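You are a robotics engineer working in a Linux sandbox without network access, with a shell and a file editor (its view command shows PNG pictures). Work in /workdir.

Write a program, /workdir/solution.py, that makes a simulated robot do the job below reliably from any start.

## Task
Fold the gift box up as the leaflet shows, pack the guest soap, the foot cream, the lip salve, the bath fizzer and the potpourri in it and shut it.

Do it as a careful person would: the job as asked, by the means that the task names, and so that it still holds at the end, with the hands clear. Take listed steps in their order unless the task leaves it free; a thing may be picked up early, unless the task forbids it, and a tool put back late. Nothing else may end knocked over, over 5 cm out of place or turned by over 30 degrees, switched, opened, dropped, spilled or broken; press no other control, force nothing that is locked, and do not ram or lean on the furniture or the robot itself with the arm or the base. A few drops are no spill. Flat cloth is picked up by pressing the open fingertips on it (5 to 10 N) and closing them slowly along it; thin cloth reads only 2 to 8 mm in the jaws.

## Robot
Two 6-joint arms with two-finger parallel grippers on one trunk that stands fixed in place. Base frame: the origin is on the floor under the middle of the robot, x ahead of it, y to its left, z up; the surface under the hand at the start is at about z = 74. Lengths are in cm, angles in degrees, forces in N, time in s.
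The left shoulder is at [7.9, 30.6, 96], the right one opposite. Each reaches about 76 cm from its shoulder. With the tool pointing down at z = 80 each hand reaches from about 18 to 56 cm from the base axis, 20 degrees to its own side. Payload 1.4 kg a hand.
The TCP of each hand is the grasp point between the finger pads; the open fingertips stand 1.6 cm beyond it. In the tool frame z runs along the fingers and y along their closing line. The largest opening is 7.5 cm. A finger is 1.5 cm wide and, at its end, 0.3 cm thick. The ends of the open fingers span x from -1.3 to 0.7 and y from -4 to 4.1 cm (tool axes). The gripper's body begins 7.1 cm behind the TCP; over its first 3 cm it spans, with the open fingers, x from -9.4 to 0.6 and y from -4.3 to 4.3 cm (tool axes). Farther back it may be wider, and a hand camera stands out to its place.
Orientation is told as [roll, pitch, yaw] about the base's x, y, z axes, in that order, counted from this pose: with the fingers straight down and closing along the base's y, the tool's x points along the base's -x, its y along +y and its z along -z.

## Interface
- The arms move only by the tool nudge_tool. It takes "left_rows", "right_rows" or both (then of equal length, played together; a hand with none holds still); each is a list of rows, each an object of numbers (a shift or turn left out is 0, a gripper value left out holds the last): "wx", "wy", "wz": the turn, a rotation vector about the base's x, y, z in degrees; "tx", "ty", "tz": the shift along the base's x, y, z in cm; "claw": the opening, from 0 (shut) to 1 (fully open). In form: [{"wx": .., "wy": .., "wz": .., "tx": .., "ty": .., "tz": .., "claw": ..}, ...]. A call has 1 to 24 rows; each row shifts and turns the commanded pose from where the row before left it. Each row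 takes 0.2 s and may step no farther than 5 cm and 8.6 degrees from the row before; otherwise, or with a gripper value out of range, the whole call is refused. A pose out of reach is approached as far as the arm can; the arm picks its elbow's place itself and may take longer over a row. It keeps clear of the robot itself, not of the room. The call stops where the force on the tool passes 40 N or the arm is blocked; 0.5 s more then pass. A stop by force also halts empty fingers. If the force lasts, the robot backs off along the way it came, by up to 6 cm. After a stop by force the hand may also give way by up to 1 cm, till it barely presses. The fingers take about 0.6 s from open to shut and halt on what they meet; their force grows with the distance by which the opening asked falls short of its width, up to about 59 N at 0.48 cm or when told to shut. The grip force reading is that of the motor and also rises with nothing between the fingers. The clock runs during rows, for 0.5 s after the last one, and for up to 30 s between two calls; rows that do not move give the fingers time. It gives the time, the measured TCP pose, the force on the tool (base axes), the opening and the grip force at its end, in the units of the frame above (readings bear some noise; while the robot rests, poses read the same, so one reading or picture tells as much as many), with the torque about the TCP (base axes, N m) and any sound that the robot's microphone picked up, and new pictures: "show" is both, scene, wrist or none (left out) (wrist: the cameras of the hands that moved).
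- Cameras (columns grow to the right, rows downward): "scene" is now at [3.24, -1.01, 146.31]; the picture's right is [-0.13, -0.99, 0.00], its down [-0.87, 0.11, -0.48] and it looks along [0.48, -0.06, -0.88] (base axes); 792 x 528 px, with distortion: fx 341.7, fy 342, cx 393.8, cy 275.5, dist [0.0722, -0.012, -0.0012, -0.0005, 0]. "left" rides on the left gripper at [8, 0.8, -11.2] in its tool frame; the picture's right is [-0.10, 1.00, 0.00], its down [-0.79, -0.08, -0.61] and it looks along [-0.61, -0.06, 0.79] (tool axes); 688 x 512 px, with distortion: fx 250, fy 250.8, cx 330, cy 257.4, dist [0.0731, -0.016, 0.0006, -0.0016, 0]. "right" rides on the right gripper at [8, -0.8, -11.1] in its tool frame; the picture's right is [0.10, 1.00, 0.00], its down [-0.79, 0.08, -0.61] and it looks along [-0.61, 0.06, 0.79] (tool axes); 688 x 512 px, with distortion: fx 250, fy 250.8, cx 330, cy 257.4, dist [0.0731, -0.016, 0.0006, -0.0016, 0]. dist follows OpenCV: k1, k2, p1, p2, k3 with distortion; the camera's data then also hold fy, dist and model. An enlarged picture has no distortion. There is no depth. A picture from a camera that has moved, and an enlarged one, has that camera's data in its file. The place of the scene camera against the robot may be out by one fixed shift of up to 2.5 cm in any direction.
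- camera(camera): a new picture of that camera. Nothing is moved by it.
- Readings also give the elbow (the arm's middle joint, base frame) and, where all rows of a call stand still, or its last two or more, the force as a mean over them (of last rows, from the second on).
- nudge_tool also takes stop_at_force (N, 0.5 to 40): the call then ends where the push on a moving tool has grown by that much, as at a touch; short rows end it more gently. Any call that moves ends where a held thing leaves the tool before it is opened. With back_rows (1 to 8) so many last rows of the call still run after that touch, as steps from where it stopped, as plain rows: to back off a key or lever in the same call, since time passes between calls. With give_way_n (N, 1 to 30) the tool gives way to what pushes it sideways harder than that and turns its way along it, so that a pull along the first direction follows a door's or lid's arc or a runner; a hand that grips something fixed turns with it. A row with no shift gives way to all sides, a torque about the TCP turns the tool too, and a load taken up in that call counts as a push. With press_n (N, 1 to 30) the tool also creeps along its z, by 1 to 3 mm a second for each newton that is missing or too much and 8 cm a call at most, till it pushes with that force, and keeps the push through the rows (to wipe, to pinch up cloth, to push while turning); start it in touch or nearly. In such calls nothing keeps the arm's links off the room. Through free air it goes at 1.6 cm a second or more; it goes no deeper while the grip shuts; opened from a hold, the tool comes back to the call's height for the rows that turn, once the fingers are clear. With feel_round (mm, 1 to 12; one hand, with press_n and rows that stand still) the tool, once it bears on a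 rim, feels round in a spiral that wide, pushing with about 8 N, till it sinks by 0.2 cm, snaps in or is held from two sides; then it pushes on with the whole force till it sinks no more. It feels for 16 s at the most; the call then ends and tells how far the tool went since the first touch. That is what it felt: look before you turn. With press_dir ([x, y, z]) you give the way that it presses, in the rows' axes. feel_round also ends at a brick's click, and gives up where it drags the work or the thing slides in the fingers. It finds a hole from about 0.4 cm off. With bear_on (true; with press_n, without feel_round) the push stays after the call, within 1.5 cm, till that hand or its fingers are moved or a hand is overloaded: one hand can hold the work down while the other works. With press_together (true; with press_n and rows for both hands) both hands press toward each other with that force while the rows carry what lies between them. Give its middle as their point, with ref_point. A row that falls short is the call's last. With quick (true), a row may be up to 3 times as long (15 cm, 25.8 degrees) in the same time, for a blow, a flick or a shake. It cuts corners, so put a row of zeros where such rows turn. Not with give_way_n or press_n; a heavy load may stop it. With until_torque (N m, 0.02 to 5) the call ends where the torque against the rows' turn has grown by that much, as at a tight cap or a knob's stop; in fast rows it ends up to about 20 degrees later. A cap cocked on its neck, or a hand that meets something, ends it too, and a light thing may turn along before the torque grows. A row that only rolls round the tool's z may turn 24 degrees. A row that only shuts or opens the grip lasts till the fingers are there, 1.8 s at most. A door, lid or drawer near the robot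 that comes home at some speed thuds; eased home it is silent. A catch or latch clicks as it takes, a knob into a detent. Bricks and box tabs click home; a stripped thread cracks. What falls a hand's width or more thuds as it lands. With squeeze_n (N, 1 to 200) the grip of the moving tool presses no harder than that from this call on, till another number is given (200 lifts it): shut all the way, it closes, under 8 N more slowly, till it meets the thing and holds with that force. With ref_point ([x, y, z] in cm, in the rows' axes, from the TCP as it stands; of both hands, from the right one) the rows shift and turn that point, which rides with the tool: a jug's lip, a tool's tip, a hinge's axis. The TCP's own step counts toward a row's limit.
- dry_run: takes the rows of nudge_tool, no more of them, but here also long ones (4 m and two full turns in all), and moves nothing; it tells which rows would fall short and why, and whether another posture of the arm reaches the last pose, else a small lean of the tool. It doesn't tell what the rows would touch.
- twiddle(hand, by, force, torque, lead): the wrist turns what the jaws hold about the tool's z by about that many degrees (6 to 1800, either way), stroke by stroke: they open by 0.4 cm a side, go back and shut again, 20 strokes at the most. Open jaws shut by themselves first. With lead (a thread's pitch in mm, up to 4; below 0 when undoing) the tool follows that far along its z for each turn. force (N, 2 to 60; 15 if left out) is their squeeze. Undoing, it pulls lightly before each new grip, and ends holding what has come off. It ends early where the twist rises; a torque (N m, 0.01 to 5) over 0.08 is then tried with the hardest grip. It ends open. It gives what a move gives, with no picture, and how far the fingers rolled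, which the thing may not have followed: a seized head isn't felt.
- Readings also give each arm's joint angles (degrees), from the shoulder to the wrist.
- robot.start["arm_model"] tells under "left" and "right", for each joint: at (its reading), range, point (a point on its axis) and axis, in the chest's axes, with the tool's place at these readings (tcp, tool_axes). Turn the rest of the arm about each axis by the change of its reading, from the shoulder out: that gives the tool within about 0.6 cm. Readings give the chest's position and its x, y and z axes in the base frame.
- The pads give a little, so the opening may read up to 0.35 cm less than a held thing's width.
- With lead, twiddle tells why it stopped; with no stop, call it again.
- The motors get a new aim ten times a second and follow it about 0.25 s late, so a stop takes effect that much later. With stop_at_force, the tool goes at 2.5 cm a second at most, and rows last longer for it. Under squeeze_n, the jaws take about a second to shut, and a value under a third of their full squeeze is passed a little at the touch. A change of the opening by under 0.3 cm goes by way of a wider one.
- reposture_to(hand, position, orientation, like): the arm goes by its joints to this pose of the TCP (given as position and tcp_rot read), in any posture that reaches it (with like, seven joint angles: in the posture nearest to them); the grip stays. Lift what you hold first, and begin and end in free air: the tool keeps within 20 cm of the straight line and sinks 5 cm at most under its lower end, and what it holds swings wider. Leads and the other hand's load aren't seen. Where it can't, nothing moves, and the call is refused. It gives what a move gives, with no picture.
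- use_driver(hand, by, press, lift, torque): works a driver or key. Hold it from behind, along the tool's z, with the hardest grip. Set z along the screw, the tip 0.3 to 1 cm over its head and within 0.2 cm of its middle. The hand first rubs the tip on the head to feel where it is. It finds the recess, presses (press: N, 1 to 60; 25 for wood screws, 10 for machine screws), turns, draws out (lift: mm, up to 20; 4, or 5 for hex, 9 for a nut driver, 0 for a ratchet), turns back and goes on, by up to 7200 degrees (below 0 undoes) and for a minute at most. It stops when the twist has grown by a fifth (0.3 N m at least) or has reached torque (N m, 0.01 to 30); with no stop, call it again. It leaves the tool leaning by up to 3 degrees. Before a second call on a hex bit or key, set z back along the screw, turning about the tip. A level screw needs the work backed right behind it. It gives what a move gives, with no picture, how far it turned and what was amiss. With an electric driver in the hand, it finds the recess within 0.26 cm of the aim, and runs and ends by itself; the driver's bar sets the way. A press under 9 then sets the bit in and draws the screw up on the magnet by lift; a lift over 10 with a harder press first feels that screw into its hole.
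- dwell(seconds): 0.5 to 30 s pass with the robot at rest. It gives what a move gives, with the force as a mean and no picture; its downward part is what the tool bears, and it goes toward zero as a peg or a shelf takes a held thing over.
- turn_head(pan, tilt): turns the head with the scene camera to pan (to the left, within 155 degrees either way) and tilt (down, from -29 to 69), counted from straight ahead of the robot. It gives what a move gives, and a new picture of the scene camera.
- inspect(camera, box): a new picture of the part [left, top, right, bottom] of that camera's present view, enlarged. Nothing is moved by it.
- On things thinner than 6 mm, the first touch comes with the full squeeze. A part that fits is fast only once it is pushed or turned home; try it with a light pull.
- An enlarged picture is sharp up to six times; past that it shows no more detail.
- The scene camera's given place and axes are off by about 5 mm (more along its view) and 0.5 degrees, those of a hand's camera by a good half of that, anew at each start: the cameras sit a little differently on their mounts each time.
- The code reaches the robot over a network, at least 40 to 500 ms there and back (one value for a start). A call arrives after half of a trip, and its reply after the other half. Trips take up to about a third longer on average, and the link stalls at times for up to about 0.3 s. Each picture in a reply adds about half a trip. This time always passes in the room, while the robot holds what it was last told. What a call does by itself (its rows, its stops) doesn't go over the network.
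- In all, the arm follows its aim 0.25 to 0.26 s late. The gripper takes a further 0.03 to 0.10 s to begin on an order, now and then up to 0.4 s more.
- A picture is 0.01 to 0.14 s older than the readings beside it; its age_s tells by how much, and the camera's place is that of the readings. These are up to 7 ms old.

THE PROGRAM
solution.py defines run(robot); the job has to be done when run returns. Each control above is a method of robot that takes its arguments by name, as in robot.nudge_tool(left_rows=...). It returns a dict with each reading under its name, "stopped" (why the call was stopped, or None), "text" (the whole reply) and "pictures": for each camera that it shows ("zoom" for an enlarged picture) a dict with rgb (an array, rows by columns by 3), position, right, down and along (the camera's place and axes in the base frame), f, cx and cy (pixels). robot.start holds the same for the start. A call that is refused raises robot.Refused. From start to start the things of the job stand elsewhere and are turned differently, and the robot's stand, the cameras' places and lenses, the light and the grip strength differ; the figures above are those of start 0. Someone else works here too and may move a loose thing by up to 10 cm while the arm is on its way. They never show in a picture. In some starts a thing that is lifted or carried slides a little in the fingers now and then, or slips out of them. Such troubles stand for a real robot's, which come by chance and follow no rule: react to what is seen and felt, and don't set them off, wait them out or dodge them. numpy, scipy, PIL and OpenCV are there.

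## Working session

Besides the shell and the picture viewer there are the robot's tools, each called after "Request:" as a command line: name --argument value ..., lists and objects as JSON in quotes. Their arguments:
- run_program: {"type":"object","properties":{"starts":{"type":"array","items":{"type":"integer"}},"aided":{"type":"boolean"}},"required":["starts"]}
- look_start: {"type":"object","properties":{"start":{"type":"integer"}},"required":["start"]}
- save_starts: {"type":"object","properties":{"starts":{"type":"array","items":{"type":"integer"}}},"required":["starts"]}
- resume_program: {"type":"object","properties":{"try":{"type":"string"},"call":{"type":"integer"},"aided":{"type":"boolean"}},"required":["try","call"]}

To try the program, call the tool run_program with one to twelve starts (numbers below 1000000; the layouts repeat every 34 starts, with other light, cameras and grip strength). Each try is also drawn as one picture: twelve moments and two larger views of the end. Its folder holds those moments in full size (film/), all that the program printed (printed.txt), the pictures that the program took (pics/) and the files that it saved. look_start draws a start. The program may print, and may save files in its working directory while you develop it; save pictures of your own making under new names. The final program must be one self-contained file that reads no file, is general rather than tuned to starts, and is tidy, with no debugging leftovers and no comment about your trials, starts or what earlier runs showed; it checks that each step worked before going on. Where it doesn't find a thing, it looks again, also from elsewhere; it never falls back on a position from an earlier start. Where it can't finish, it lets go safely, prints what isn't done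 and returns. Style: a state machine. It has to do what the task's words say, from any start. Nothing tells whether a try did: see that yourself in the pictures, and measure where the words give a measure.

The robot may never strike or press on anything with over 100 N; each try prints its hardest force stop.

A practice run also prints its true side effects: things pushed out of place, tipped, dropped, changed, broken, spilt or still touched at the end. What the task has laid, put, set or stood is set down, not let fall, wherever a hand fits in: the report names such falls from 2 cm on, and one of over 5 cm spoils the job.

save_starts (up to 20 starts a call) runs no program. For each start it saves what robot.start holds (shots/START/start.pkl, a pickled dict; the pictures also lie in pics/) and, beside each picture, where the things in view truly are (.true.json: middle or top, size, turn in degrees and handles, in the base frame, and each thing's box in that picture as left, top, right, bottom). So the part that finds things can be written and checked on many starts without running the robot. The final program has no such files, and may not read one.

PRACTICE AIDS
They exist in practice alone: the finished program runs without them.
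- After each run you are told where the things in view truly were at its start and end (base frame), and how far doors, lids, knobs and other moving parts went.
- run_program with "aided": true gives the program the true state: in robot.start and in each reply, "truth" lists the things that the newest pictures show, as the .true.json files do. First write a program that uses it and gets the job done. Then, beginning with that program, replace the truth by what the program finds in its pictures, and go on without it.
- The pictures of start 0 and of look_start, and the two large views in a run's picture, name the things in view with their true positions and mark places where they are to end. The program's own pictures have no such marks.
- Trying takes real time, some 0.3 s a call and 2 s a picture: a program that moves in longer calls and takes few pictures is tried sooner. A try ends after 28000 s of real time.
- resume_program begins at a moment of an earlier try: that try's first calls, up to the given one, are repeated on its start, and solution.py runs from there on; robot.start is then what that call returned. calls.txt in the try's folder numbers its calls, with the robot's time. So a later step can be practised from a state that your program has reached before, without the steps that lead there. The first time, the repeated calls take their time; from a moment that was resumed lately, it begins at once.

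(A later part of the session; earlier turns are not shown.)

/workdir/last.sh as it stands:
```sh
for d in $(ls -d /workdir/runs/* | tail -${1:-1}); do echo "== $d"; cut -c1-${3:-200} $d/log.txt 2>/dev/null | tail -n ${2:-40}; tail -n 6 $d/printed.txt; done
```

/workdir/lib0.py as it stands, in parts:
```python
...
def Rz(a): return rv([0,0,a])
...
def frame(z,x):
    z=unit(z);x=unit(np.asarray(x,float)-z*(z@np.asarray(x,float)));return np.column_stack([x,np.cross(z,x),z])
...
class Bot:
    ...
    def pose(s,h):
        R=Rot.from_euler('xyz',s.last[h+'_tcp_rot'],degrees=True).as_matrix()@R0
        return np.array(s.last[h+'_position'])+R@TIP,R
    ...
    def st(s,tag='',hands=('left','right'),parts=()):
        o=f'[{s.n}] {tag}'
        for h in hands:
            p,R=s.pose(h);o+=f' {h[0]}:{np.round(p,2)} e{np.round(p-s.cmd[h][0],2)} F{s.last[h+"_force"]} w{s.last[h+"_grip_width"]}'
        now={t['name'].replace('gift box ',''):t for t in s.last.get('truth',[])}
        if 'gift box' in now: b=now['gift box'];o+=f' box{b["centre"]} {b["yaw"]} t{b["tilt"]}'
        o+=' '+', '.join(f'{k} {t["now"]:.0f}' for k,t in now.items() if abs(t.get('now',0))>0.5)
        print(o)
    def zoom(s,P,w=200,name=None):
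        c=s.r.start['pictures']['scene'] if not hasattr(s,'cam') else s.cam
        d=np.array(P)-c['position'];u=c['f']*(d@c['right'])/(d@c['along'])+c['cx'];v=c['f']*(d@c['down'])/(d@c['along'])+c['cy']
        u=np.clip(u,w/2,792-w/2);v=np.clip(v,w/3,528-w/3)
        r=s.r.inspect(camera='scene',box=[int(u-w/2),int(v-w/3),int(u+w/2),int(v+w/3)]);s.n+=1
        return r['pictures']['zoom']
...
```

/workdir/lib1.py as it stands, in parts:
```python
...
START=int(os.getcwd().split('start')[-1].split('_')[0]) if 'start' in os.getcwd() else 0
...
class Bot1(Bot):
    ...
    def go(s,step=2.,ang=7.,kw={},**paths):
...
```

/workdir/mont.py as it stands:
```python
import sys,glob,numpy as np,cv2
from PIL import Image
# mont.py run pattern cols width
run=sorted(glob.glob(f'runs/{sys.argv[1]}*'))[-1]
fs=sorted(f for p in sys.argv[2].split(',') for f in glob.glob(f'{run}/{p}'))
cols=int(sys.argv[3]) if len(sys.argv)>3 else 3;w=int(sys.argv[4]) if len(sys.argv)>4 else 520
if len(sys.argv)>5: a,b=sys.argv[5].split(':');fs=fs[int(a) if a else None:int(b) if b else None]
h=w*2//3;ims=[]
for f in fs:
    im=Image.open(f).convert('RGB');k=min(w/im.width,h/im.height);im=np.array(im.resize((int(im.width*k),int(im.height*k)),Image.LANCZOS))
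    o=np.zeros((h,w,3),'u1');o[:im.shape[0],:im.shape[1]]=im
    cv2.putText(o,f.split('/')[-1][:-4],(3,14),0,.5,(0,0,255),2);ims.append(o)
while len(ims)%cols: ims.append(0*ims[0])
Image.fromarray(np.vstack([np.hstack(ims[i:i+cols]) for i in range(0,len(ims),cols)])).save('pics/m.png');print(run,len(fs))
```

Request:
run_program --starts '[9,43]' --aided true

```text
start 9: the program ran to its end; ended at 16 s after 9 calls; force stops 1, the hardest at 40 N; side effects: none; picture: runs/011_start9/film.png
truly, at the start (base frame, cm): gift box middle [42.5, -7.5, 74.1], turned -1.0 degrees; guest soap middle [50.3, -32.5, 75.0], turned 91.0 degrees; gift box inside top [42.5, -7.4, 74.3], turned -1.0 degrees; foot cream middle [28.8, -29.9, 75.0], turned -88.0 degrees; lip salve middle [36.9, -38.0, 74.8], turned -151.0 degrees; bath fizzer middle [32.7, 35.5, 75.0], turned -148.0 degrees; potpourri middle [57.0, 28.7, 75.0], turned -102.0 degrees; gift box left back ear middle [31.6, 4.4, 74.1], turned to 0.0 degrees (shut 90.0, open 0.0); gift box left side middle [31.3, -7.3, 74.1], turned to 0.0 degrees (shut 90.0, open 0.0); gift box left lid wing middle [32.8, 16.0, 74.1], turned to 0.0 degrees (shut 90.0, open 0.0); gift box back wall middle [42.8, 4.2, 74.1], turned to -0.0 degrees (shut 90.0, open 0.0); gift box lid middle [43.0, 15.4, 74.1], turned to 0.0 degrees (shut 90.0, open 0.0); gift box left front ear middle [31.1, -19.0, 74.1], turned to -0.0 degrees (shut 90.0, open 0.0); gift box right back ear middle [54.0, 3.9, 74.1], turned to 0.0 degrees (shut 90.0, open 0.0); gift box front wall middle [42.3, -19.3, 74.1], turned to -0.0 degrees (shut 90.0, open 0.0); gift box lid flap middle [43.2, 26.1, 74.1], turned to 0.0 degrees (shut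 90.0, open 0.0)
truly, at the end (base frame, cm): gift box middle [42.9, -7.5, 74.2], turned 0.0 degrees; guest soap middle [50.3, -32.5, 75.0], turned 91.0 degrees; gift box inside top [42.9, -7.3, 74.3], turned 0.0 degrees; foot cream middle [28.8, -29.9, 75.0], turned -88.0 degrees; lip salve middle [36.9, -38.0, 74.8], turned -151.0 degrees; bath fizzer middle [32.7, 35.5, 75.0], turned -148.0 degrees; potpourri middle [57.0, 28.7, 75.0], turned -102.0 degrees; gift box back wall middle [42.9, 4.2, 74.2], turned to -0.0 degrees (shut 90.0, open 0.0); gift box left back ear middle [31.7, 4.2, 74.2], turned to 0.1 degrees (shut 90.0, open 0.0); gift box left side middle [31.7, -7.5, 74.2], turned to 0.2 degrees (shut 90.0, open 0.0); gift box front wall middle [42.8, -19.2, 74.2], turned to -0.0 degrees (shut 90.0, open 0.0); gift box right back ear middle [54.1, 4.1, 74.2], turned to 0.0 degrees (shut 90.0, open 0.0); gift box left front ear middle [31.6, -19.2, 74.2], turned to -0.0 degrees (shut 90.0, open 0.0); gift box right side middle [54.1, -7.5, 74.2], turned to 0.0 degrees (shut 90.0, open 0.0); gift box wall top middle [42.8, -22.1, 74.2], turned to 0.0 degrees (shut 90.0, open 0.0); gift box lid middle [42.9, 15.4, 74.1], turned to 0.0 degrees (shut 90.0, open 0.0)
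truly, parts that move: gift box left back ear turns from 90 (shut) to 0 (open) degrees: 0 at the start, 0 to 0.1 on the way, 0.1 at the end; gift box left side turns from 90 (shut) to 0 (open) degrees: 0 at the start, 0 to 0.2 on the way, 0.2 at the end; gift box left lid wing turns from 90 (shut) to 0 (open) degrees: 0 at the start, 0 to 0 on the way, 0 at the end; gift box back wall turns from 90 (shut) to 0 (open) degrees: -0 at the start, -0 to -0 on the way, -0 at the end; gift box lid turns from 90 (shut) to 0 (open) degrees: 0 at the start, 0 to 0 on the way, 0 at the end; gift box left front ear turns from 90 (shut) to 0 (open) degrees: -0 at the start, -0 to -0 on the way, -0 at the end; gift box right back ear turns from 90 (shut) to 0 (open) degrees: 0 at the start, 0 to 0 on the way, 0 at the end; gift box front wall turns from 90 (shut) to 0 (open) degrees: -0 at the start, -0 to -0 on the way, -0 at the end

start 43: the program ran to its end; ended at 15 s after 9 calls; force stops 0; side effects: gift is still touched; picture: runs/011_start43/film.png
truly, at the start (base frame, cm): gift box middle [42.5, -7.5, 74.1], turned -1.0 degrees; guest soap middle [50.3, -32.5, 75.0], turned 91.0 degrees; gift box inside top [42.5, -7.4, 74.3], turned -1.0 degrees; foot cream middle [28.8, -29.9, 75.0], turned -88.0 degrees; lip salve middle [36.9, -38.0, 74.8], turned -151.0 degrees; bath fizzer middle [32.7, 35.5, 75.0], turned -148.0 degrees; potpourri middle [57.0, 28.7, 75.0], turned -102.0 degrees; gift box left front ear middle [31.1, -19.0, 74.1], turned to -0.0 degrees (shut 90.0, open 0.0); gift box left side middle [31.3, -7.3, 74.1], turned to 0.0 degrees (shut 90.0, open 0.0); gift box front wall middle [42.3, -19.3, 74.1], turned to -0.0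 degrees (shut 90.0, open 0.0); gift box wall top middle [42.2, -22.1, 74.1], turned to -0.0 degrees (shut 90.0, open 0.0); gift box inner wall middle [42.1, -25.0, 74.1], turned to 0.0 degrees (shut 90.0, open 0.0); gift box lid flap middle [43.2, 26.1, 74.1], turned to 0.0 degrees (shut 90.0, open 0.0); gift box left back ear middle [31.6, 4.4, 74.1], turned to 0.0 degrees (shut 90.0, open 0.0); gift box back wall middle [42.8, 4.2, 74.1], turned to -0.0 degrees (shut 90.0, open 0.0); gift box right front ear middle [53.4, -19.5, 74.1], turned to -0.0 degrees (shut 90.0, open 0.0)
truly, at the end (base frame, cm): gift box middle [43.7, -7.4, 74.1], turned 3.0 degrees; gift box inside top [43.7, -7.2, 74.3], turned 3.0 degrees; foot cream middle [28.8, -29.9, 75.0], turned -88.0 degrees; lip salve middle [36.9, -38.0, 74.8], turned -151.0 degrees; bath fizzer middle [32.7, 35.5, 75.0], turned -148.0 degrees; potpourri middle [57.0, 28.7, 75.0], turned -102.0 degrees; gift box back wall middle [43.1, 4.3, 74.1], turned to 0.1 degrees (shut 90.0, open 0.0); gift box left side middle [32.5, -8.0, 74.2], turned to 0.1 degrees (shut 90.0, open 0.0); gift box left front ear middle [33.1, -19.7, 74.2], turned to 0.0 degrees (shut 90.0, open 0.0); gift box left back ear middle [31.9, 3.7, 74.2], turned to 0.2 degrees (shut 90.0, open 0.0); gift box right back ear middle [54.2, 4.8, 74.2], turned to 0.1 degrees (shut 90.0, open 0.0); gift box right side middle [54.9, -6.8, 74.2], turned to 0.2 degrees (shut 90.0, open 0.0); gift box front wall middle [44.3, -19.1, 74.2], turned to 0.1 degrees (shut 90.0, open 0.0); gift box lid middle [42.5, 15.5, 74.2], turned to -0.1 degrees (shut 90.0, open 0.0); gift box wall top middle [44.4, -22.0, 74.2], turned to -0.0 degrees (shut 90.0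, open 0.0); gift box inner wall middle [44.6, -24.8, 74.2], turned to -0.0 degrees (shut 90.0, open 0.0)
truly, parts that move: gift box left front ear turns from 90 (shut) to 0 (open) degrees: -0 at the start, -0 to -0 on the way, 0 at the end; gift box left side turns from 90 (shut) to 0 (open) degrees: 0 at the start, 0 to 0.4 on the way, 0.1 at the end; gift box front wall turns from 90 (shut) to 0 (open) degrees: -0 at the start, -0 to 0.1 on the way, 0.1 at the end; gift box wall top turns from 90 (shut) to 0 (open) degrees: -0 at the start, -0 to -0 on the way, -0 at the end; gift box inner wall turns from 90 (shut) to 0 (open) degrees: 0 at the start, 0 to 0 on the way, -0 at the end; gift box lid flap turns from 90 (shut) to 0 (open) degrees: 0 at the start, 0 to 0 on the way, 0 at the end; gift box left back ear turns from 90 (shut) to 0 (open) degrees: 0 at the start, 0 to 0.2 on the way, 0.2 at the end; gift box back wall turns from 90 (shut) to 0 (open) degrees: -0 at the start, -0 to 0.1 on the way, 0.1 at the end
```

```bash
cd /workdir; sh last.sh 2 26
```

```text
== /workdir/runs/011_start43
[2]  l:[42.2  -0.12 73.93] e[-0.42  0.38 -0.37] F[-0.5, 1.4, 20.3] w0.0 r:[ 27.49 -12.18  74.06] e[-0.13  0.06 -0.04] F[-0.3, -0.7, 3.4] w0.0 box[42.5, -7.5, 74.1] -1.0 t0 
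[3]  r:[ 28.22 -12.08  74.18] e[0.73 0.1  0.12] F[-2.9, -1.1, 3.0] w0.0 box[42.5, -7.5, 74.1] -1.0 t0 
[4]  r:[ 28.96 -12.44  74.22] e[ 0.74 -0.36  0.04] F[-10.9, -4.8, 1.5] w0.0 box[43.0, -7.5, 74.1] 0.0 t0 
[5]  r:[ 34.25 -10.27  75.93] e[5.29 2.17 1.71] F[-1.2, 0.8, -0.3] w0.0 box[43.7, -7.4, 74.1] 3.0 t0 
[6] 10 r:[ 34.52 -10.25  77.  ] e[5.48 2.19 1.9 ] F[1.5, 3.2, -2.3] w0.0 box[43.7, -7.4, 74.1] 3.0 t0 
[7] 25 r:[ 33.03 -11.11  77.35] e[3.59 1.34 0.97] F[2.3, 1.7, -4.3] w0.0 box[43.7, -7.4, 74.1] 3.0 t0 
[8] 40 r:[ 32.37 -11.62  77.84] e[2.22 0.84 0.35] F[1.2, 2.0, -4.0] w0.0 box[43.7, -7.4, 74.1] 3.0 t0 
[9] 55 r:[ 32.25 -12.08  78.5 ] e[1.11 0.39 0.1 ] F[-1.2, -0.6, -4.5] w0.0 box[43.7, -7.4, 74.1] 3.0 t0 
== /workdir/runs/011_start9
  !! 2 {'stopped': 'stopped in row 3 (right hand): the force on the tool passed its limit at 40 N (the readings are from after the stop); the commanded pose is now the measured one', 'stops so far': '
[2]  l:[42.47 -0.4  74.47] e[-0.15  0.1   0.17] F[3.2, -1.7, -0.4] w0.0 r:[ 27.58 -12.07  74.54] e[-0.04  0.18  0.44] F[-0.2, 0.9, 0.1] w0.0 box[42.9, -7.5, 74.2] 0.0 t0 
  !! 3 {'stops so far': '1, the hardest at 40 N'}
[3]  r:[ 30.39 -11.5   75.43] e[2.82 0.56 0.89] F[-1.0, 0.3, -2.2] w0.0 box[42.9, -7.5, 74.2] 0.0 t0 
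  !! 4 {'stops so far': '1, the hardest at 40 N'}
[4]  r:[ 36.07 -10.08  77.53] e[5.67 1.42 2.1 ] F[-4.2, -2.1, 1.0] w0.0 box[42.9, -7.5, 74.2] 0.0 t0 
  !! 5 {'stops so far': '1, the hardest at 40 N'}
[5]  r:[42.54 -9.02 80.71] e[6.47 1.06 3.19] F[-4.7, -1.3, 0.5] w0.0 box[42.9, -7.5, 74.2] 0.0 t0 
  !! 6 {'stops so far': '1, the hardest at 40 N'}
[6] 10 r:[41.64 -9.32 80.64] e[5.49 0.76 2.23] F[-3.0, -1.7, -2.1] w0.0 box[42.9, -7.5, 74.2] 0.0 t0 
  !! 7 {'stops so far': '1, the hardest at 40 N'}
[7] 25 r:[40.34 -9.84 80.79] e[3.8  0.25 1.11] F[-1.0, -0.5, -2.4] w0.0 box[42.9, -7.5, 74.2] 0.0 t0 
  !! 8 {'stops so far': '1, the hardest at 40 N'}
[8] 40 r:[ 39.39 -10.03  81.19] e[2.12 0.07 0.39] F[-0.4, 0.3, -2.6] w0.0 box[42.9, -7.5, 74.2] 0.0 t0 
  !! 9 {'stops so far': '1, the hardest at 40 N'}
[9] 55 r:[ 39.01 -10.18  81.86] e[ 0.77 -0.06  0.16] F[-5.2, -1.2, -0.4] w0.0 box[42.9, -7.5, 74.2] 0.0 t0 
```

```bash
cd /workdir; cat runs/011_start9/calls.txt | head -4; python3 mont.py 011_start9 'film/*.png' 2 700 3:5
```

```text
1 4.6 s nudge_tool
2 5.9 s nudge_tool
3 7.5 s nudge_tool
4 8.8 s nudge_tool
runs/011_start9 2
```

View /workdir/pics/m.png

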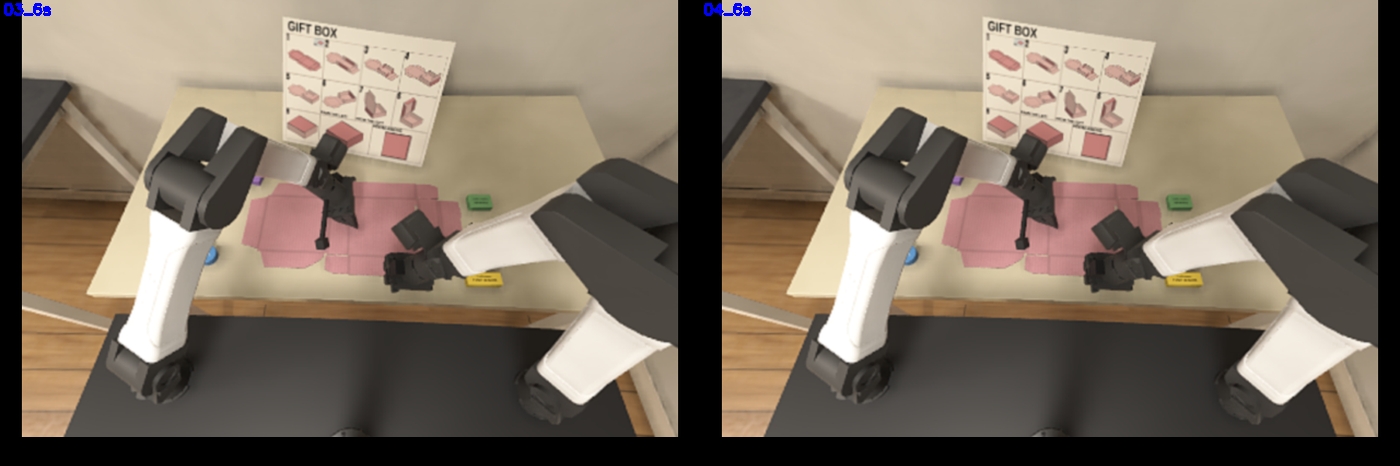

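```bash
cd /workdir
cat > solution.py <<'E'
import sys; sys.path.insert(0,'/workdir')
from lib1 import *
def run(robot):
    b=Bot1(robot);v=START//34
    def W(*p):
        t=b.T['gift box'];return np.array(t['centre'][:2]+[74.])+B@np.array(p,float)
    B=Rz(b.T['gift box']['yaw'])
    F=lambda z,x:B@frame(z,x)
    s=[-1,1,-1][v];nm='left side' if s<0 else 'right side';Y=0 if s<0 else -4
    RL=F([0.1,-.6,-.8],[-1,0,0])
    RR=[F([0.1,.1,-1],[0,-1,0]),F([-.03,.3,-1],[-1,0,0]),F([0.0,.0,-1],[0,-1,0])][v];Z=[0,0,0]
    b.go(left=[(W(-s*5,Y+2,10),RL,0),(W(-s*5,Y+2,1.5),)],right=[(W(s*14.9,Y,10),RR,0),(W(s*14.9,Y,1.5),)],step=3)
    b.go(left=[(W(-s*5,Y+2,.2),),(),(None,None,None,[0,0,-16])],right=[(W(s*14.9,Y,.1),),(),(None,None,None,[0,0,-1.5])],step=.4);b.st()
    for f in ([-s*6,0,-1.5],[-s*6,0,-1.5],[-s*6,0,0]):
        p=b.pose('right')[0];b.A['right'].p=p
        b.go(right=[(p,None,None,f),()],left=[(None,None,None,[s*3,0,-16])]);b.st('',['right'])
    def arc(a,r): return p+B@[-s*(5.1-r*np.cos(np.radians(a))),0,r*np.sin(np.radians(a))]
    for a in (5,10,25,40,55):
        t=np.radians(a);f=6-a/20
        b.go(right=[(arc(a,5.1),None,None,[-s*f*np.cos(t),0,-f*np.sin(t)+1])],step=.5);b.st(a,['right'])
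    if b.T[nm]['now']<20: return
    b.zoom(W(s*10,0,0),180)
    b.go(right=[(W(s*11.5,Y,2),None,None,Z)],left=[(None,None,None,[0,0,-16])]);b.st('',['right'])
    for a in (70,90,110,130,150,170):
        b.go(right=[(arc(min(a,90),3.8),),(arc(min(a,130),3.8),),(arc(a,3.8),),()],step=1);b.st(a,['right'])
        b.go(right=[(arc(min(a,130),3.8),),(arc(min(a,90),3.8),),(W(s*14,Y,2),)],step=1);b.st('rel',[])
        if a in(110,170):
            robot.dwell(seconds=15);b.go(right=[()]);b.st('wait',[])
    b.zoom(W(s*10,0,0),180)
E
```

```text
(no output)
```

Request:
run_program --starts '[9,43,77]' --aided true

```text
start 9: the program ran to its end; ended at 19 s after 10 calls; force stops 0; side effects: gift is still touched; picture: runs/012_start9/film.png
truly, at the start (base frame, cm): gift box middle [42.5, -7.5, 74.1], turned -1.0 degrees; guest soap middle [50.3, -32.5, 75.0], turned 91.0 degrees; gift box inside top [42.5, -7.4, 74.3], turned -1.0 degrees; foot cream middle [28.8, -29.9, 75.0], turned -88.0 degrees; lip salve middle [36.9, -38.0, 74.8], turned -151.0 degrees; bath fizzer middle [32.7, 35.5, 75.0], turned -148.0 degrees; potpourri middle [57.0, 28.7, 75.0], turned -102.0 degrees; gift box left back ear middle [31.6, 4.4, 74.1], turned to 0.0 degrees (shut 90.0, open 0.0); gift box left side middle [31.3, -7.3, 74.1], turned to 0.0 degrees (shut 90.0, open 0.0); gift box left lid wing middle [32.8, 16.0, 74.1], turned to 0.0 degrees (shut 90.0, open 0.0); gift box back wall middle [42.8, 4.2, 74.1], turned to -0.0 degrees (shut 90.0, open 0.0); gift box lid middle [43.0, 15.4, 74.1], turned to 0.0 degrees (shut 90.0, open 0.0); gift box left front ear middle [31.1, -19.0, 74.1], turned to -0.0 degrees (shut 90.0, open 0.0); gift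 box right back ear middle [54.0, 3.9, 74.1], turned to 0.0 degrees (shut 90.0, open 0.0); gift box front wall middle [42.3, -19.3, 74.1], turned to -0.0 degrees (shut 90.0, open 0.0); gift box lid flap middle [43.2, 26.1, 74.1], turned to 0.0 degrees (shut 90.0, open 0.0)
truly, at the end (base frame, cm): gift box middle [42.5, -7.5, 74.1], turned -1.0 degrees; guest soap middle [50.3, -32.5, 75.0], turned 91.0 degrees; gift box inside top [42.5, -7.4, 74.3], turned -1.0 degrees; foot cream middle [28.8, -29.9, 75.0], turned -88.0 degrees; lip salve middle [36.9, -38.0, 74.8], turned -151.0 degrees; bath fizzer middle [32.7, 35.5, 75.0], turned -148.0 degrees; potpourri middle [57.0, 28.7, 75.0], turned -102.0 degrees; gift box left side middle [31.3, -7.3, 74.2], turned to 0.5 degrees (shut 90.0, open 0.0); gift box right side middle [53.7, -7.8, 74.1], turned to 0.0 degrees (shut 90.0, open 0.0); gift box back wall middle [42.8, 4.2, 74.1], turned to 0.1 degrees (shut 90.0, open 0.0); gift box right back ear middle [54.0, 3.9, 74.1], turned to 0.0 degrees (shut 90.0, open 0.0); gift box left front ear middle [31.1, -19.0, 74.2], turned to -0.0 degrees (shut 90.0, open 0.0); gift box left back ear middle [31.6, 4.4, 74.2], turned to 0.0 degrees (shut 90.0, open 0.0); gift box front wall middle [42.3, -19.3, 74.2], turned to 0.0 degrees (shut 90.0, open 0.0); gift box right front ear middle [53.5, -19.5, 74.2], turned to -0.0 degrees (shut 90.0, open 0.0); gift box wall top middle [42.2, -22.2, 74.2], turned to -0.0 degrees (shut 90.0, open 0.0)
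truly, parts that move: gift box left back ear turns from 90 (shut) to 0 (open) degrees: 0 at the start, 0 to 0 on the way, 0 at the end; gift box left side turns from 90 (shut) to 0 (open) degrees: 0 at the start, 0 to 3 on the way, 0.5 at the end; gift box left lid wing turns from 90 (shut) to 0 (open) degrees: 0 at the start, 0 to 0 on the way, 0 at the end; gift box back wall turns from 90 (shut) to 0 (open) degrees: -0 at the start, -0 to 0.1 on the way, 0.1 at the end; gift box lid turns from 90 (shut) to 0 (open) degrees: 0 at the start, 0 to 0 on the way, 0 at the end; gift box left front ear turns from 90 (shut) to 0 (open) degrees: -0 at the start, -0 to -0 on the way, -0 at the end; gift box right back ear turns from 90 (shut) to 0 (open) degrees: 0 at the start, 0 to 0 on the way, 0 at the end; gift box front wall turns from 90 (shut) to 0 (open) degrees: -0 at the start, -0 to -0 on the way, 0 at the end

start 43: the program ran to its end; ended at 18 s after 10 calls; force stops 2, the hardest at 40 N; side effects: none; picture: runs/012_start43/film.png
truly, at the start (base frame, cm): gift box middle [42.5, -7.5, 74.1], turned -1.0 degrees; guest soap middle [50.3, -32.5, 75.0], turned 91.0 degrees; gift box inside top [42.5, -7.4, 74.3], turned -1.0 degrees; foot cream middle [28.8, -29.9, 75.0], turned -88.0 degrees; lip salve middle [36.9, -38.0, 74.8], turned -151.0 degrees; bath fizzer middle [32.7, 35.5, 75.0], turned -148.0 degrees; potpourri middle [57.0, 28.7, 75.0], turned -102.0 degrees; gift box left front ear middle [31.1, -19.0, 74.1], turned to -0.0 degrees (shut 90.0, open 0.0); gift box left side middle [31.3, -7.3, 74.1], turned to 0.0 degrees (shut 90.0, open 0.0); gift box front wall middle [42.3, -19.3, 74.1], turned to -0.0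 degrees (shut 90.0, open 0.0); gift box wall top middle [42.2, -22.1, 74.1], turned to -0.0 degrees (shut 90.0, open 0.0); gift box inner wall middle [42.1, -25.0, 74.1], turned to 0.0 degrees (shut 90.0, open 0.0); gift box lid flap middle [43.2, 26.1, 74.1], turned to 0.0 degrees (shut 90.0, open 0.0); gift box left back ear middle [31.6, 4.4, 74.1], turned to 0.0 degrees (shut 90.0, open 0.0); gift box back wall middle [42.8, 4.2, 74.1], turned to -0.0 degrees (shut 90.0, open 0.0); gift box right front ear middle [53.4, -19.5, 74.1], turned to -0.0 degrees (shut 90.0, open 0.0)
truly, at the end (base frame, cm): gift box middle [43.0, -6.0, 74.2], turned -2.0 degrees; guest soap middle [50.3, -32.5, 75.0], turned 91.0 degrees; gift box inside top [43.0, -5.9, 74.3], turned -2.0 degrees; foot cream middle [28.8, -29.9, 75.0], turned -88.0 degrees; lip salve middle [36.9, -38.0, 74.8], turned -151.0 degrees; bath fizzer middle [32.7, 35.5, 75.0], turned -148.0 degrees; potpourri middle [57.0, 28.7, 75.0], turned -102.0 degrees; gift box left side middle [31.8, -5.6, 74.2], turned to 0.1 degrees (shut 90.0, open 0.0); gift box front wall middle [42.5, -17.8, 74.2], turned to 0.1 degrees (shut 90.0, open 0.0); gift box wall top middle [42.4, -20.6, 74.2], turned to -0.0 degrees (shut 90.0, open 0.0); gift box right front ear middle [53.7, -18.2, 74.2], turned to 0.1 degrees (shut 90.0, open 0.0); gift box left back ear middle [32.2, 6.1, 74.2], turned to 0.3 degrees (shut 90.0, open 0.0); gift box inner wall middle [42.3, -23.5, 74.2], turned to -0.0 degrees (shut 90.0, open 0.0); gift box right side middle [54.2, -6.5, 74.2], turned to 0.2 degrees (shut 90.0, open 0.0); gift box back wall middle [43.4, 5.7, 74.1], turned to -0.0 degrees (shut 90.0, open 0.0); gift box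 left front ear middle [31.3, -17.3, 74.2], turned to 0.0 degrees (shut 90.0, open 0.0)
truly, parts that move: gift box left front ear turns from 90 (shut) to 0 (open) degrees: -0 at the start, -0 to -0 on the way, 0 at the end; gift box left side turns from 90 (shut) to 0 (open) degrees: 0 at the start, 0 to 0.1 on the way, 0.1 at the end; gift box front wall turns from 90 (shut) to 0 (open) degrees: -0 at the start, -0 to 0.1 on the way, 0.1 at the end; gift box wall top turns from 90 (shut) to 0 (open) degrees: -0 at the start, -0 to -0 on the way, -0 at the end; gift box inner wall turns from 90 (shut) to 0 (open) degrees: 0 at the start, 0 to 0 on the way, -0 at the end; gift box lid flap turns from 90 (shut) to 0 (open) degrees: 0 at the start, 0 to 0 on the way, 0 at the end; gift box left back ear turns from 90 (shut) to 0 (open) degrees: 0 at the start, 0 to 0.3 on the way, 0.3 at the end; gift box back wall turns from 90 (shut) to 0 (open) degrees: -0 at the start, -0 to 0.1 on the way, -0 at the end

start 77: the program ran to its end; ended at 18 s after 10 calls; force stops 0; side effects: gift is still touched; picture: runs/012_start77/film.png
truly, at the start (base frame, cm): gift box middle [42.5, -7.5, 74.1], turned -1.0 degrees; guest soap middle [50.3, -32.5, 75.0], turned 91.0 degrees; gift box inside top [42.5, -7.4, 74.3], turned -1.0 degrees; foot cream middle [28.8, -29.9, 75.0], turned -88.0 degrees; lip salve middle [36.9, -38.0, 74.8], turned -151.0 degrees; bath fizzer middle [32.7, 35.5, 75.0], turned -148.0 degrees; potpourri middle [57.0, 28.7, 75.0], turned -102.0 degrees; gift box inner wall middle [42.1, -25.0, 74.1], turned to 0.0 degrees (shut 90.0, open 0.0); gift box wall top middle [42.2, -22.1, 74.1], turned to -0.0 degrees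 (shut 90.0, open 0.0); gift box front wall middle [42.3, -19.3, 74.1], turned to -0.0 degrees (shut 90.0, open 0.0); gift box left front ear middle [31.1, -19.0, 74.1], turned to -0.0 degrees (shut 90.0, open 0.0); gift box right front ear middle [53.4, -19.5, 74.1], turned to -0.0 degrees (shut 90.0, open 0.0); gift box left side middle [31.3, -7.3, 74.1], turned to 0.0 degrees (shut 90.0, open 0.0); gift box lid flap middle [43.2, 26.1, 74.1], turned to 0.0 degrees (shut 90.0, open 0.0); gift box right side middle [53.7, -7.8, 74.1], turned to 0.0 degrees (shut 90.0, open 0.0); gift box left lid wing middle [32.8, 16.0, 74.1], turned to 0.0 degrees (shut 90.0, open 0.0)
truly, at the end (base frame, cm): gift box middle [42.5, -7.5, 74.1], turned -1.0 degrees; gift box inside top [42.5, -7.4, 74.3], turned -1.0 degrees; foot cream middle [28.8, -29.9, 75.0], turned -88.0 degrees; bath fizzer middle [32.7, 35.5, 75.0], turned -148.0 degrees; potpourri middle [57.0, 28.7, 75.0], turned -102.0 degrees; gift box left side middle [31.3, -7.3, 74.2], turned to 0.3 degrees (shut 90.0, open 0.0); gift box right side middle [53.7, -7.8, 74.1], turned to 0.0 degrees (shut 90.0, open 0.0); gift box back wall middle [42.8, 4.2, 74.1], turned to 0.1 degrees (shut 90.0, open 0.0); gift box right back ear middle [54.0, 3.9, 74.2], turned to 0.0 degrees (shut 90.0, open 0.0); gift box left front ear middle [31.1, -19.0, 74.2], turned to 0.0 degrees (shut 90.0, open 0.0); gift box left back ear middle [31.6, 4.4, 74.2], turned to 0.0 degrees (shut 90.0, open 0.0); gift box front wall middle [42.3, -19.3, 74.2], turned to 0.0 degrees (shut 90.0, open 0.0); gift box right front ear middle [53.5, -19.5, 74.2], turned to 0.0 degrees (shut 90.0, open 0.0); gift box wall top middle [42.2,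 -22.2, 74.2], turned to -0.0 degrees (shut 90.0, open 0.0); gift box lid middle [43.0, 15.4, 74.2], turned to -0.0 degrees (shut 90.0, open 0.0); gift box inner wall middle [42.1, -25.0, 74.2], turned to -0.0 degrees (shut 90.0, open 0.0)
truly, parts that move: gift box inner wall turns from 90 (shut) to 0 (open) degrees: 0 at the start, 0 to 0 on the way, -0 at the end; gift box wall top turns from 90 (shut) to 0 (open) degrees: -0 at the start, -0 to -0 on the way, -0 at the end; gift box front wall turns from 90 (shut) to 0 (open) degrees: -0 at the start, -0 to -0 on the way, 0 at the end; gift box left front ear turns from 90 (shut) to 0 (open) degrees: -0 at the start, -0 to -0 on the way, 0 at the end; gift box right front ear turns from 90 (shut) to 0 (open) degrees: -0 at the start, -0 to -0 on the way, 0 at the end; gift box left side turns from 90 (shut) to 0 (open) degrees: 0 at the start, 0 to 5.5 on the way, 0.3 at the end; gift box lid flap turns from 90 (shut) to 0 (open) degrees: 0 at the start, 0 to 0 on the way, 0 at the end; gift box right side turns from 90 (shut) to 0 (open) degrees: 0 at the start, 0 to 0 on the way, 0 at the end
```

```bash
cd /workdir; sh last.sh 3 26
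```

```text
== /workdir/runs/012_start43
  IK miss right [ 51.8 -12.5  86.7] 3.5 [15. 74. 18. 88. 77. 16.]
  !! 1 {'stopped': 'stopped in row 23 (right hand): the force on the tool passed its limit at 40 N (the readings are from after the stop); the commanded pose is now the measured one', 'stops so far': 
  !! 2 {'stopped': 'stopped in row 7 (right hand): the force on the tool passed its limit at 40 N (the readings are from after the stop); the commanded pose is now the measured one', 'stops so far': '
[2]  l:[37.49 -9.5  80.94] e[-0.68 -0.49  6.74] F[1.9, -1.0, -1.5] w0.0 r:[ 48.5  -12.65  73.98] e[-9.53 -1.29 -0.12] F[-0.2, -0.5, -0.9] w0.0 box[43.6, -6.6, 74.1] -1.0 t0 
  !! 3 {'stops so far': '2, the hardest at 40 N'}
[3]  r:[ 48.46 -12.6   74.72] e[-0.04  0.05  0.74] F[-7.1, -2.5, 7.1] w0.0 box[43.1, -6.5, 74.1] -2.0 t0 
  !! 4 {'stops so far': '2, the hardest at 40 N'}
[4]  r:[ 48.56 -12.5   74.84] e[0.11 0.1  0.12] F[-5.9, -1.9, 3.0] w0.0 box[43.1, -6.4, 74.2] -2.0 t0 
  IK miss right [ 48.6 -12.5  74.8] 1.6 [10. 89. 18. 88. 61. 16.]
  !! 5 {'stops so far': '2, the hardest at 40 N'}
[5]  r:[ 48.36 -12.18  74.69] e[-0.2   0.32 -0.15] F[-6.1, -3.7, 9.9] w0.0 box[43.0, -6.2, 74.2] -2.0 t0 
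  !! 6 {'stops so far': '2, the hardest at 40 N'}
[6] 5 r:[ 48.45 -12.08  74.85] e[-0.1   0.42 -0.43] F[4.2, 0.9, 1.0] w0.0 box[43.0, -6.1, 74.1] -2.0 t0 
  !! 7 {'stops so far': '2, the hardest at 40 N'}
[7] 10 r:[ 48.15 -12.09  74.95] e[-0.34  0.4  -0.77] F[8.8, 0.6, -3.5] w0.0 box[43.0, -6.0, 74.2] -2.0 t0 
  !! 8 {'stops so far': '2, the hardest at 40 N'}
[8] 25 r:[ 46.87 -12.43  76.46] e[-1.22  0.06 -0.54] F[7.6, 1.3, -1.9] w0.0 box[43.0, -6.0, 74.2] -2.0 t0 
  !! 9 {'stops so far': '2, the hardest at 40 N'}
[9] 40 r:[ 46.02 -12.6   77.67] e[-1.35 -0.13 -0.45] F[10.7, 1.0, -2.5] w0.0 box[43.0, -6.0, 74.2] -2.0 t0 
  !! 10 {'stops so far': '2, the hardest at 40 N'}
[10] 55 r:[ 45.67 -12.72  78.4 ] e[-0.72 -0.26 -0.62] F[1.4, 0.5, 0.1] w0.0 box[43.0, -6.0, 74.2] -2.0 t0 
== /workdir/runs/012_start77
[2]  l:[47.46 -5.28 73.9 ] e[-0.08  0.31 -0.3 ] F[1.7, 0.5, 17.2] w0.0 r:[27.58 -7.2  74.06] e[-0.02  0.04 -0.04] F[-0.1, 0.5, 3.3] w0.0 box[42.5, -7.5, 74.1] -1.0 t0 
[3]  r:[28.24 -7.22 74.1 ] e[ 0.65 -0.02  0.04] F[-6.8, -1.7, 3.5] w0.0 box[42.5, -7.5, 74.1] -1.0 t0 
[4]  r:[28.3  -7.26 74.14] e[ 0.06 -0.04  0.04] F[-10.5, -2.8, 2.5] w0.0 box[42.5, -7.5, 74.1] -1.0 t0 
[5]  r:[28.35 -7.27 74.27] e[ 0.05 -0.01  0.13] F[-7.8, -0.1, 1.1] w0.0 box[42.5, -7.5, 74.1] -1.0 t0 left side 2
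[6] 5 r:[28.36 -7.25 74.39] e[ 0.04  0.01 -0.19] F[-6.8, 0.6, -2.8] w0.0 box[42.5, -7.5, 74.1] -1.0 t0 left side 2
[7] 10 r:[28.39 -7.24 74.7 ] e[ 0.01  0.02 -0.33] F[-6.7, 1.3, -5.2] w0.0 box[42.5, -7.5, 74.1] -1.0 t0 left side 6
[8] 25 r:[31.55 -6.15 76.64] e[2.78 1.12 0.34] F[-0.4, 0.5, -0.7] w0.0 box[42.5, -7.5, 74.1] -1.0 t0 
[9] 40 r:[31.58 -6.79 77.43] e[2.09 0.5  0.01] F[2.0, 3.4, -3.6] w0.0 box[42.5, -7.5, 74.1] -1.0 t0 
[10] 55 r:[31.9  -7.04 78.34] e[1.43 0.27 0.03] F[-0.7, -0.2, -0.4] w0.0 box[42.5, -7.5, 74.1] -1.0 t0 
== /workdir/runs/012_start9
[2]  l:[47.3  -5.18 73.88] e[-0.24  0.41 -0.32] F[-4.3, 2.4, 19.8] w0.0 r:[27.47 -7.07 74.14] e[-0.13  0.17  0.04] F[0.0, 1.5, 4.6] w0.0 box[42.5, -7.5, 74.1] -1.0 t0 
[3]  r:[28.27 -7.   74.27] e[0.79 0.07 0.13] F[-3.0, -0.7, 1.2] w0.0 box[42.5, -7.5, 74.1] -1.0 t0 
[4]  r:[28.35 -7.04 74.29] e[ 0.08 -0.04  0.01] F[-10.0, -2.2, 0.6] w0.0 box[42.5, -7.5, 74.1] -1.0 t0 
[5]  r:[28.37 -7.04 74.31] e[ 0.02 -0.    0.03] F[-8.6, -0.9, 1.2] w0.0 box[42.5, -7.5, 74.1] -1.0 t0 
[6] 5 r:[28.43 -7.02 74.61] e[ 0.06  0.02 -0.12] F[-4.3, 4.7, -5.6] w0.0 box[42.5, -7.5, 74.1] -1.0 t0 left side 3
[7] 10 r:[31.36 -5.95 76.24] e[2.93 1.09 1.07] F[1.2, 2.3, -2.4] w0.0 box[42.5, -7.5, 74.1] -1.0 t0 
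[8] 25 r:[31.61 -6.32 77.13] e[2.78 0.72 0.69] F[-0.6, 0.6, -1.3] w0.0 box[42.5, -7.5, 74.1] -1.0 t0 
[9] 40 r:[31.35 -6.5  77.85] e[1.8  0.56 0.29] F[2.2, 1.9, -3.4] w0.0 box[42.5, -7.5, 74.1] -1.0 t0 
[10] 55 r:[31.56 -6.75 78.53] e[1.04 0.33 0.06] F[0.4, 4.1, -3.8] w0.0 box[42.5, -7.5, 74.1] -1.0 t0 
```

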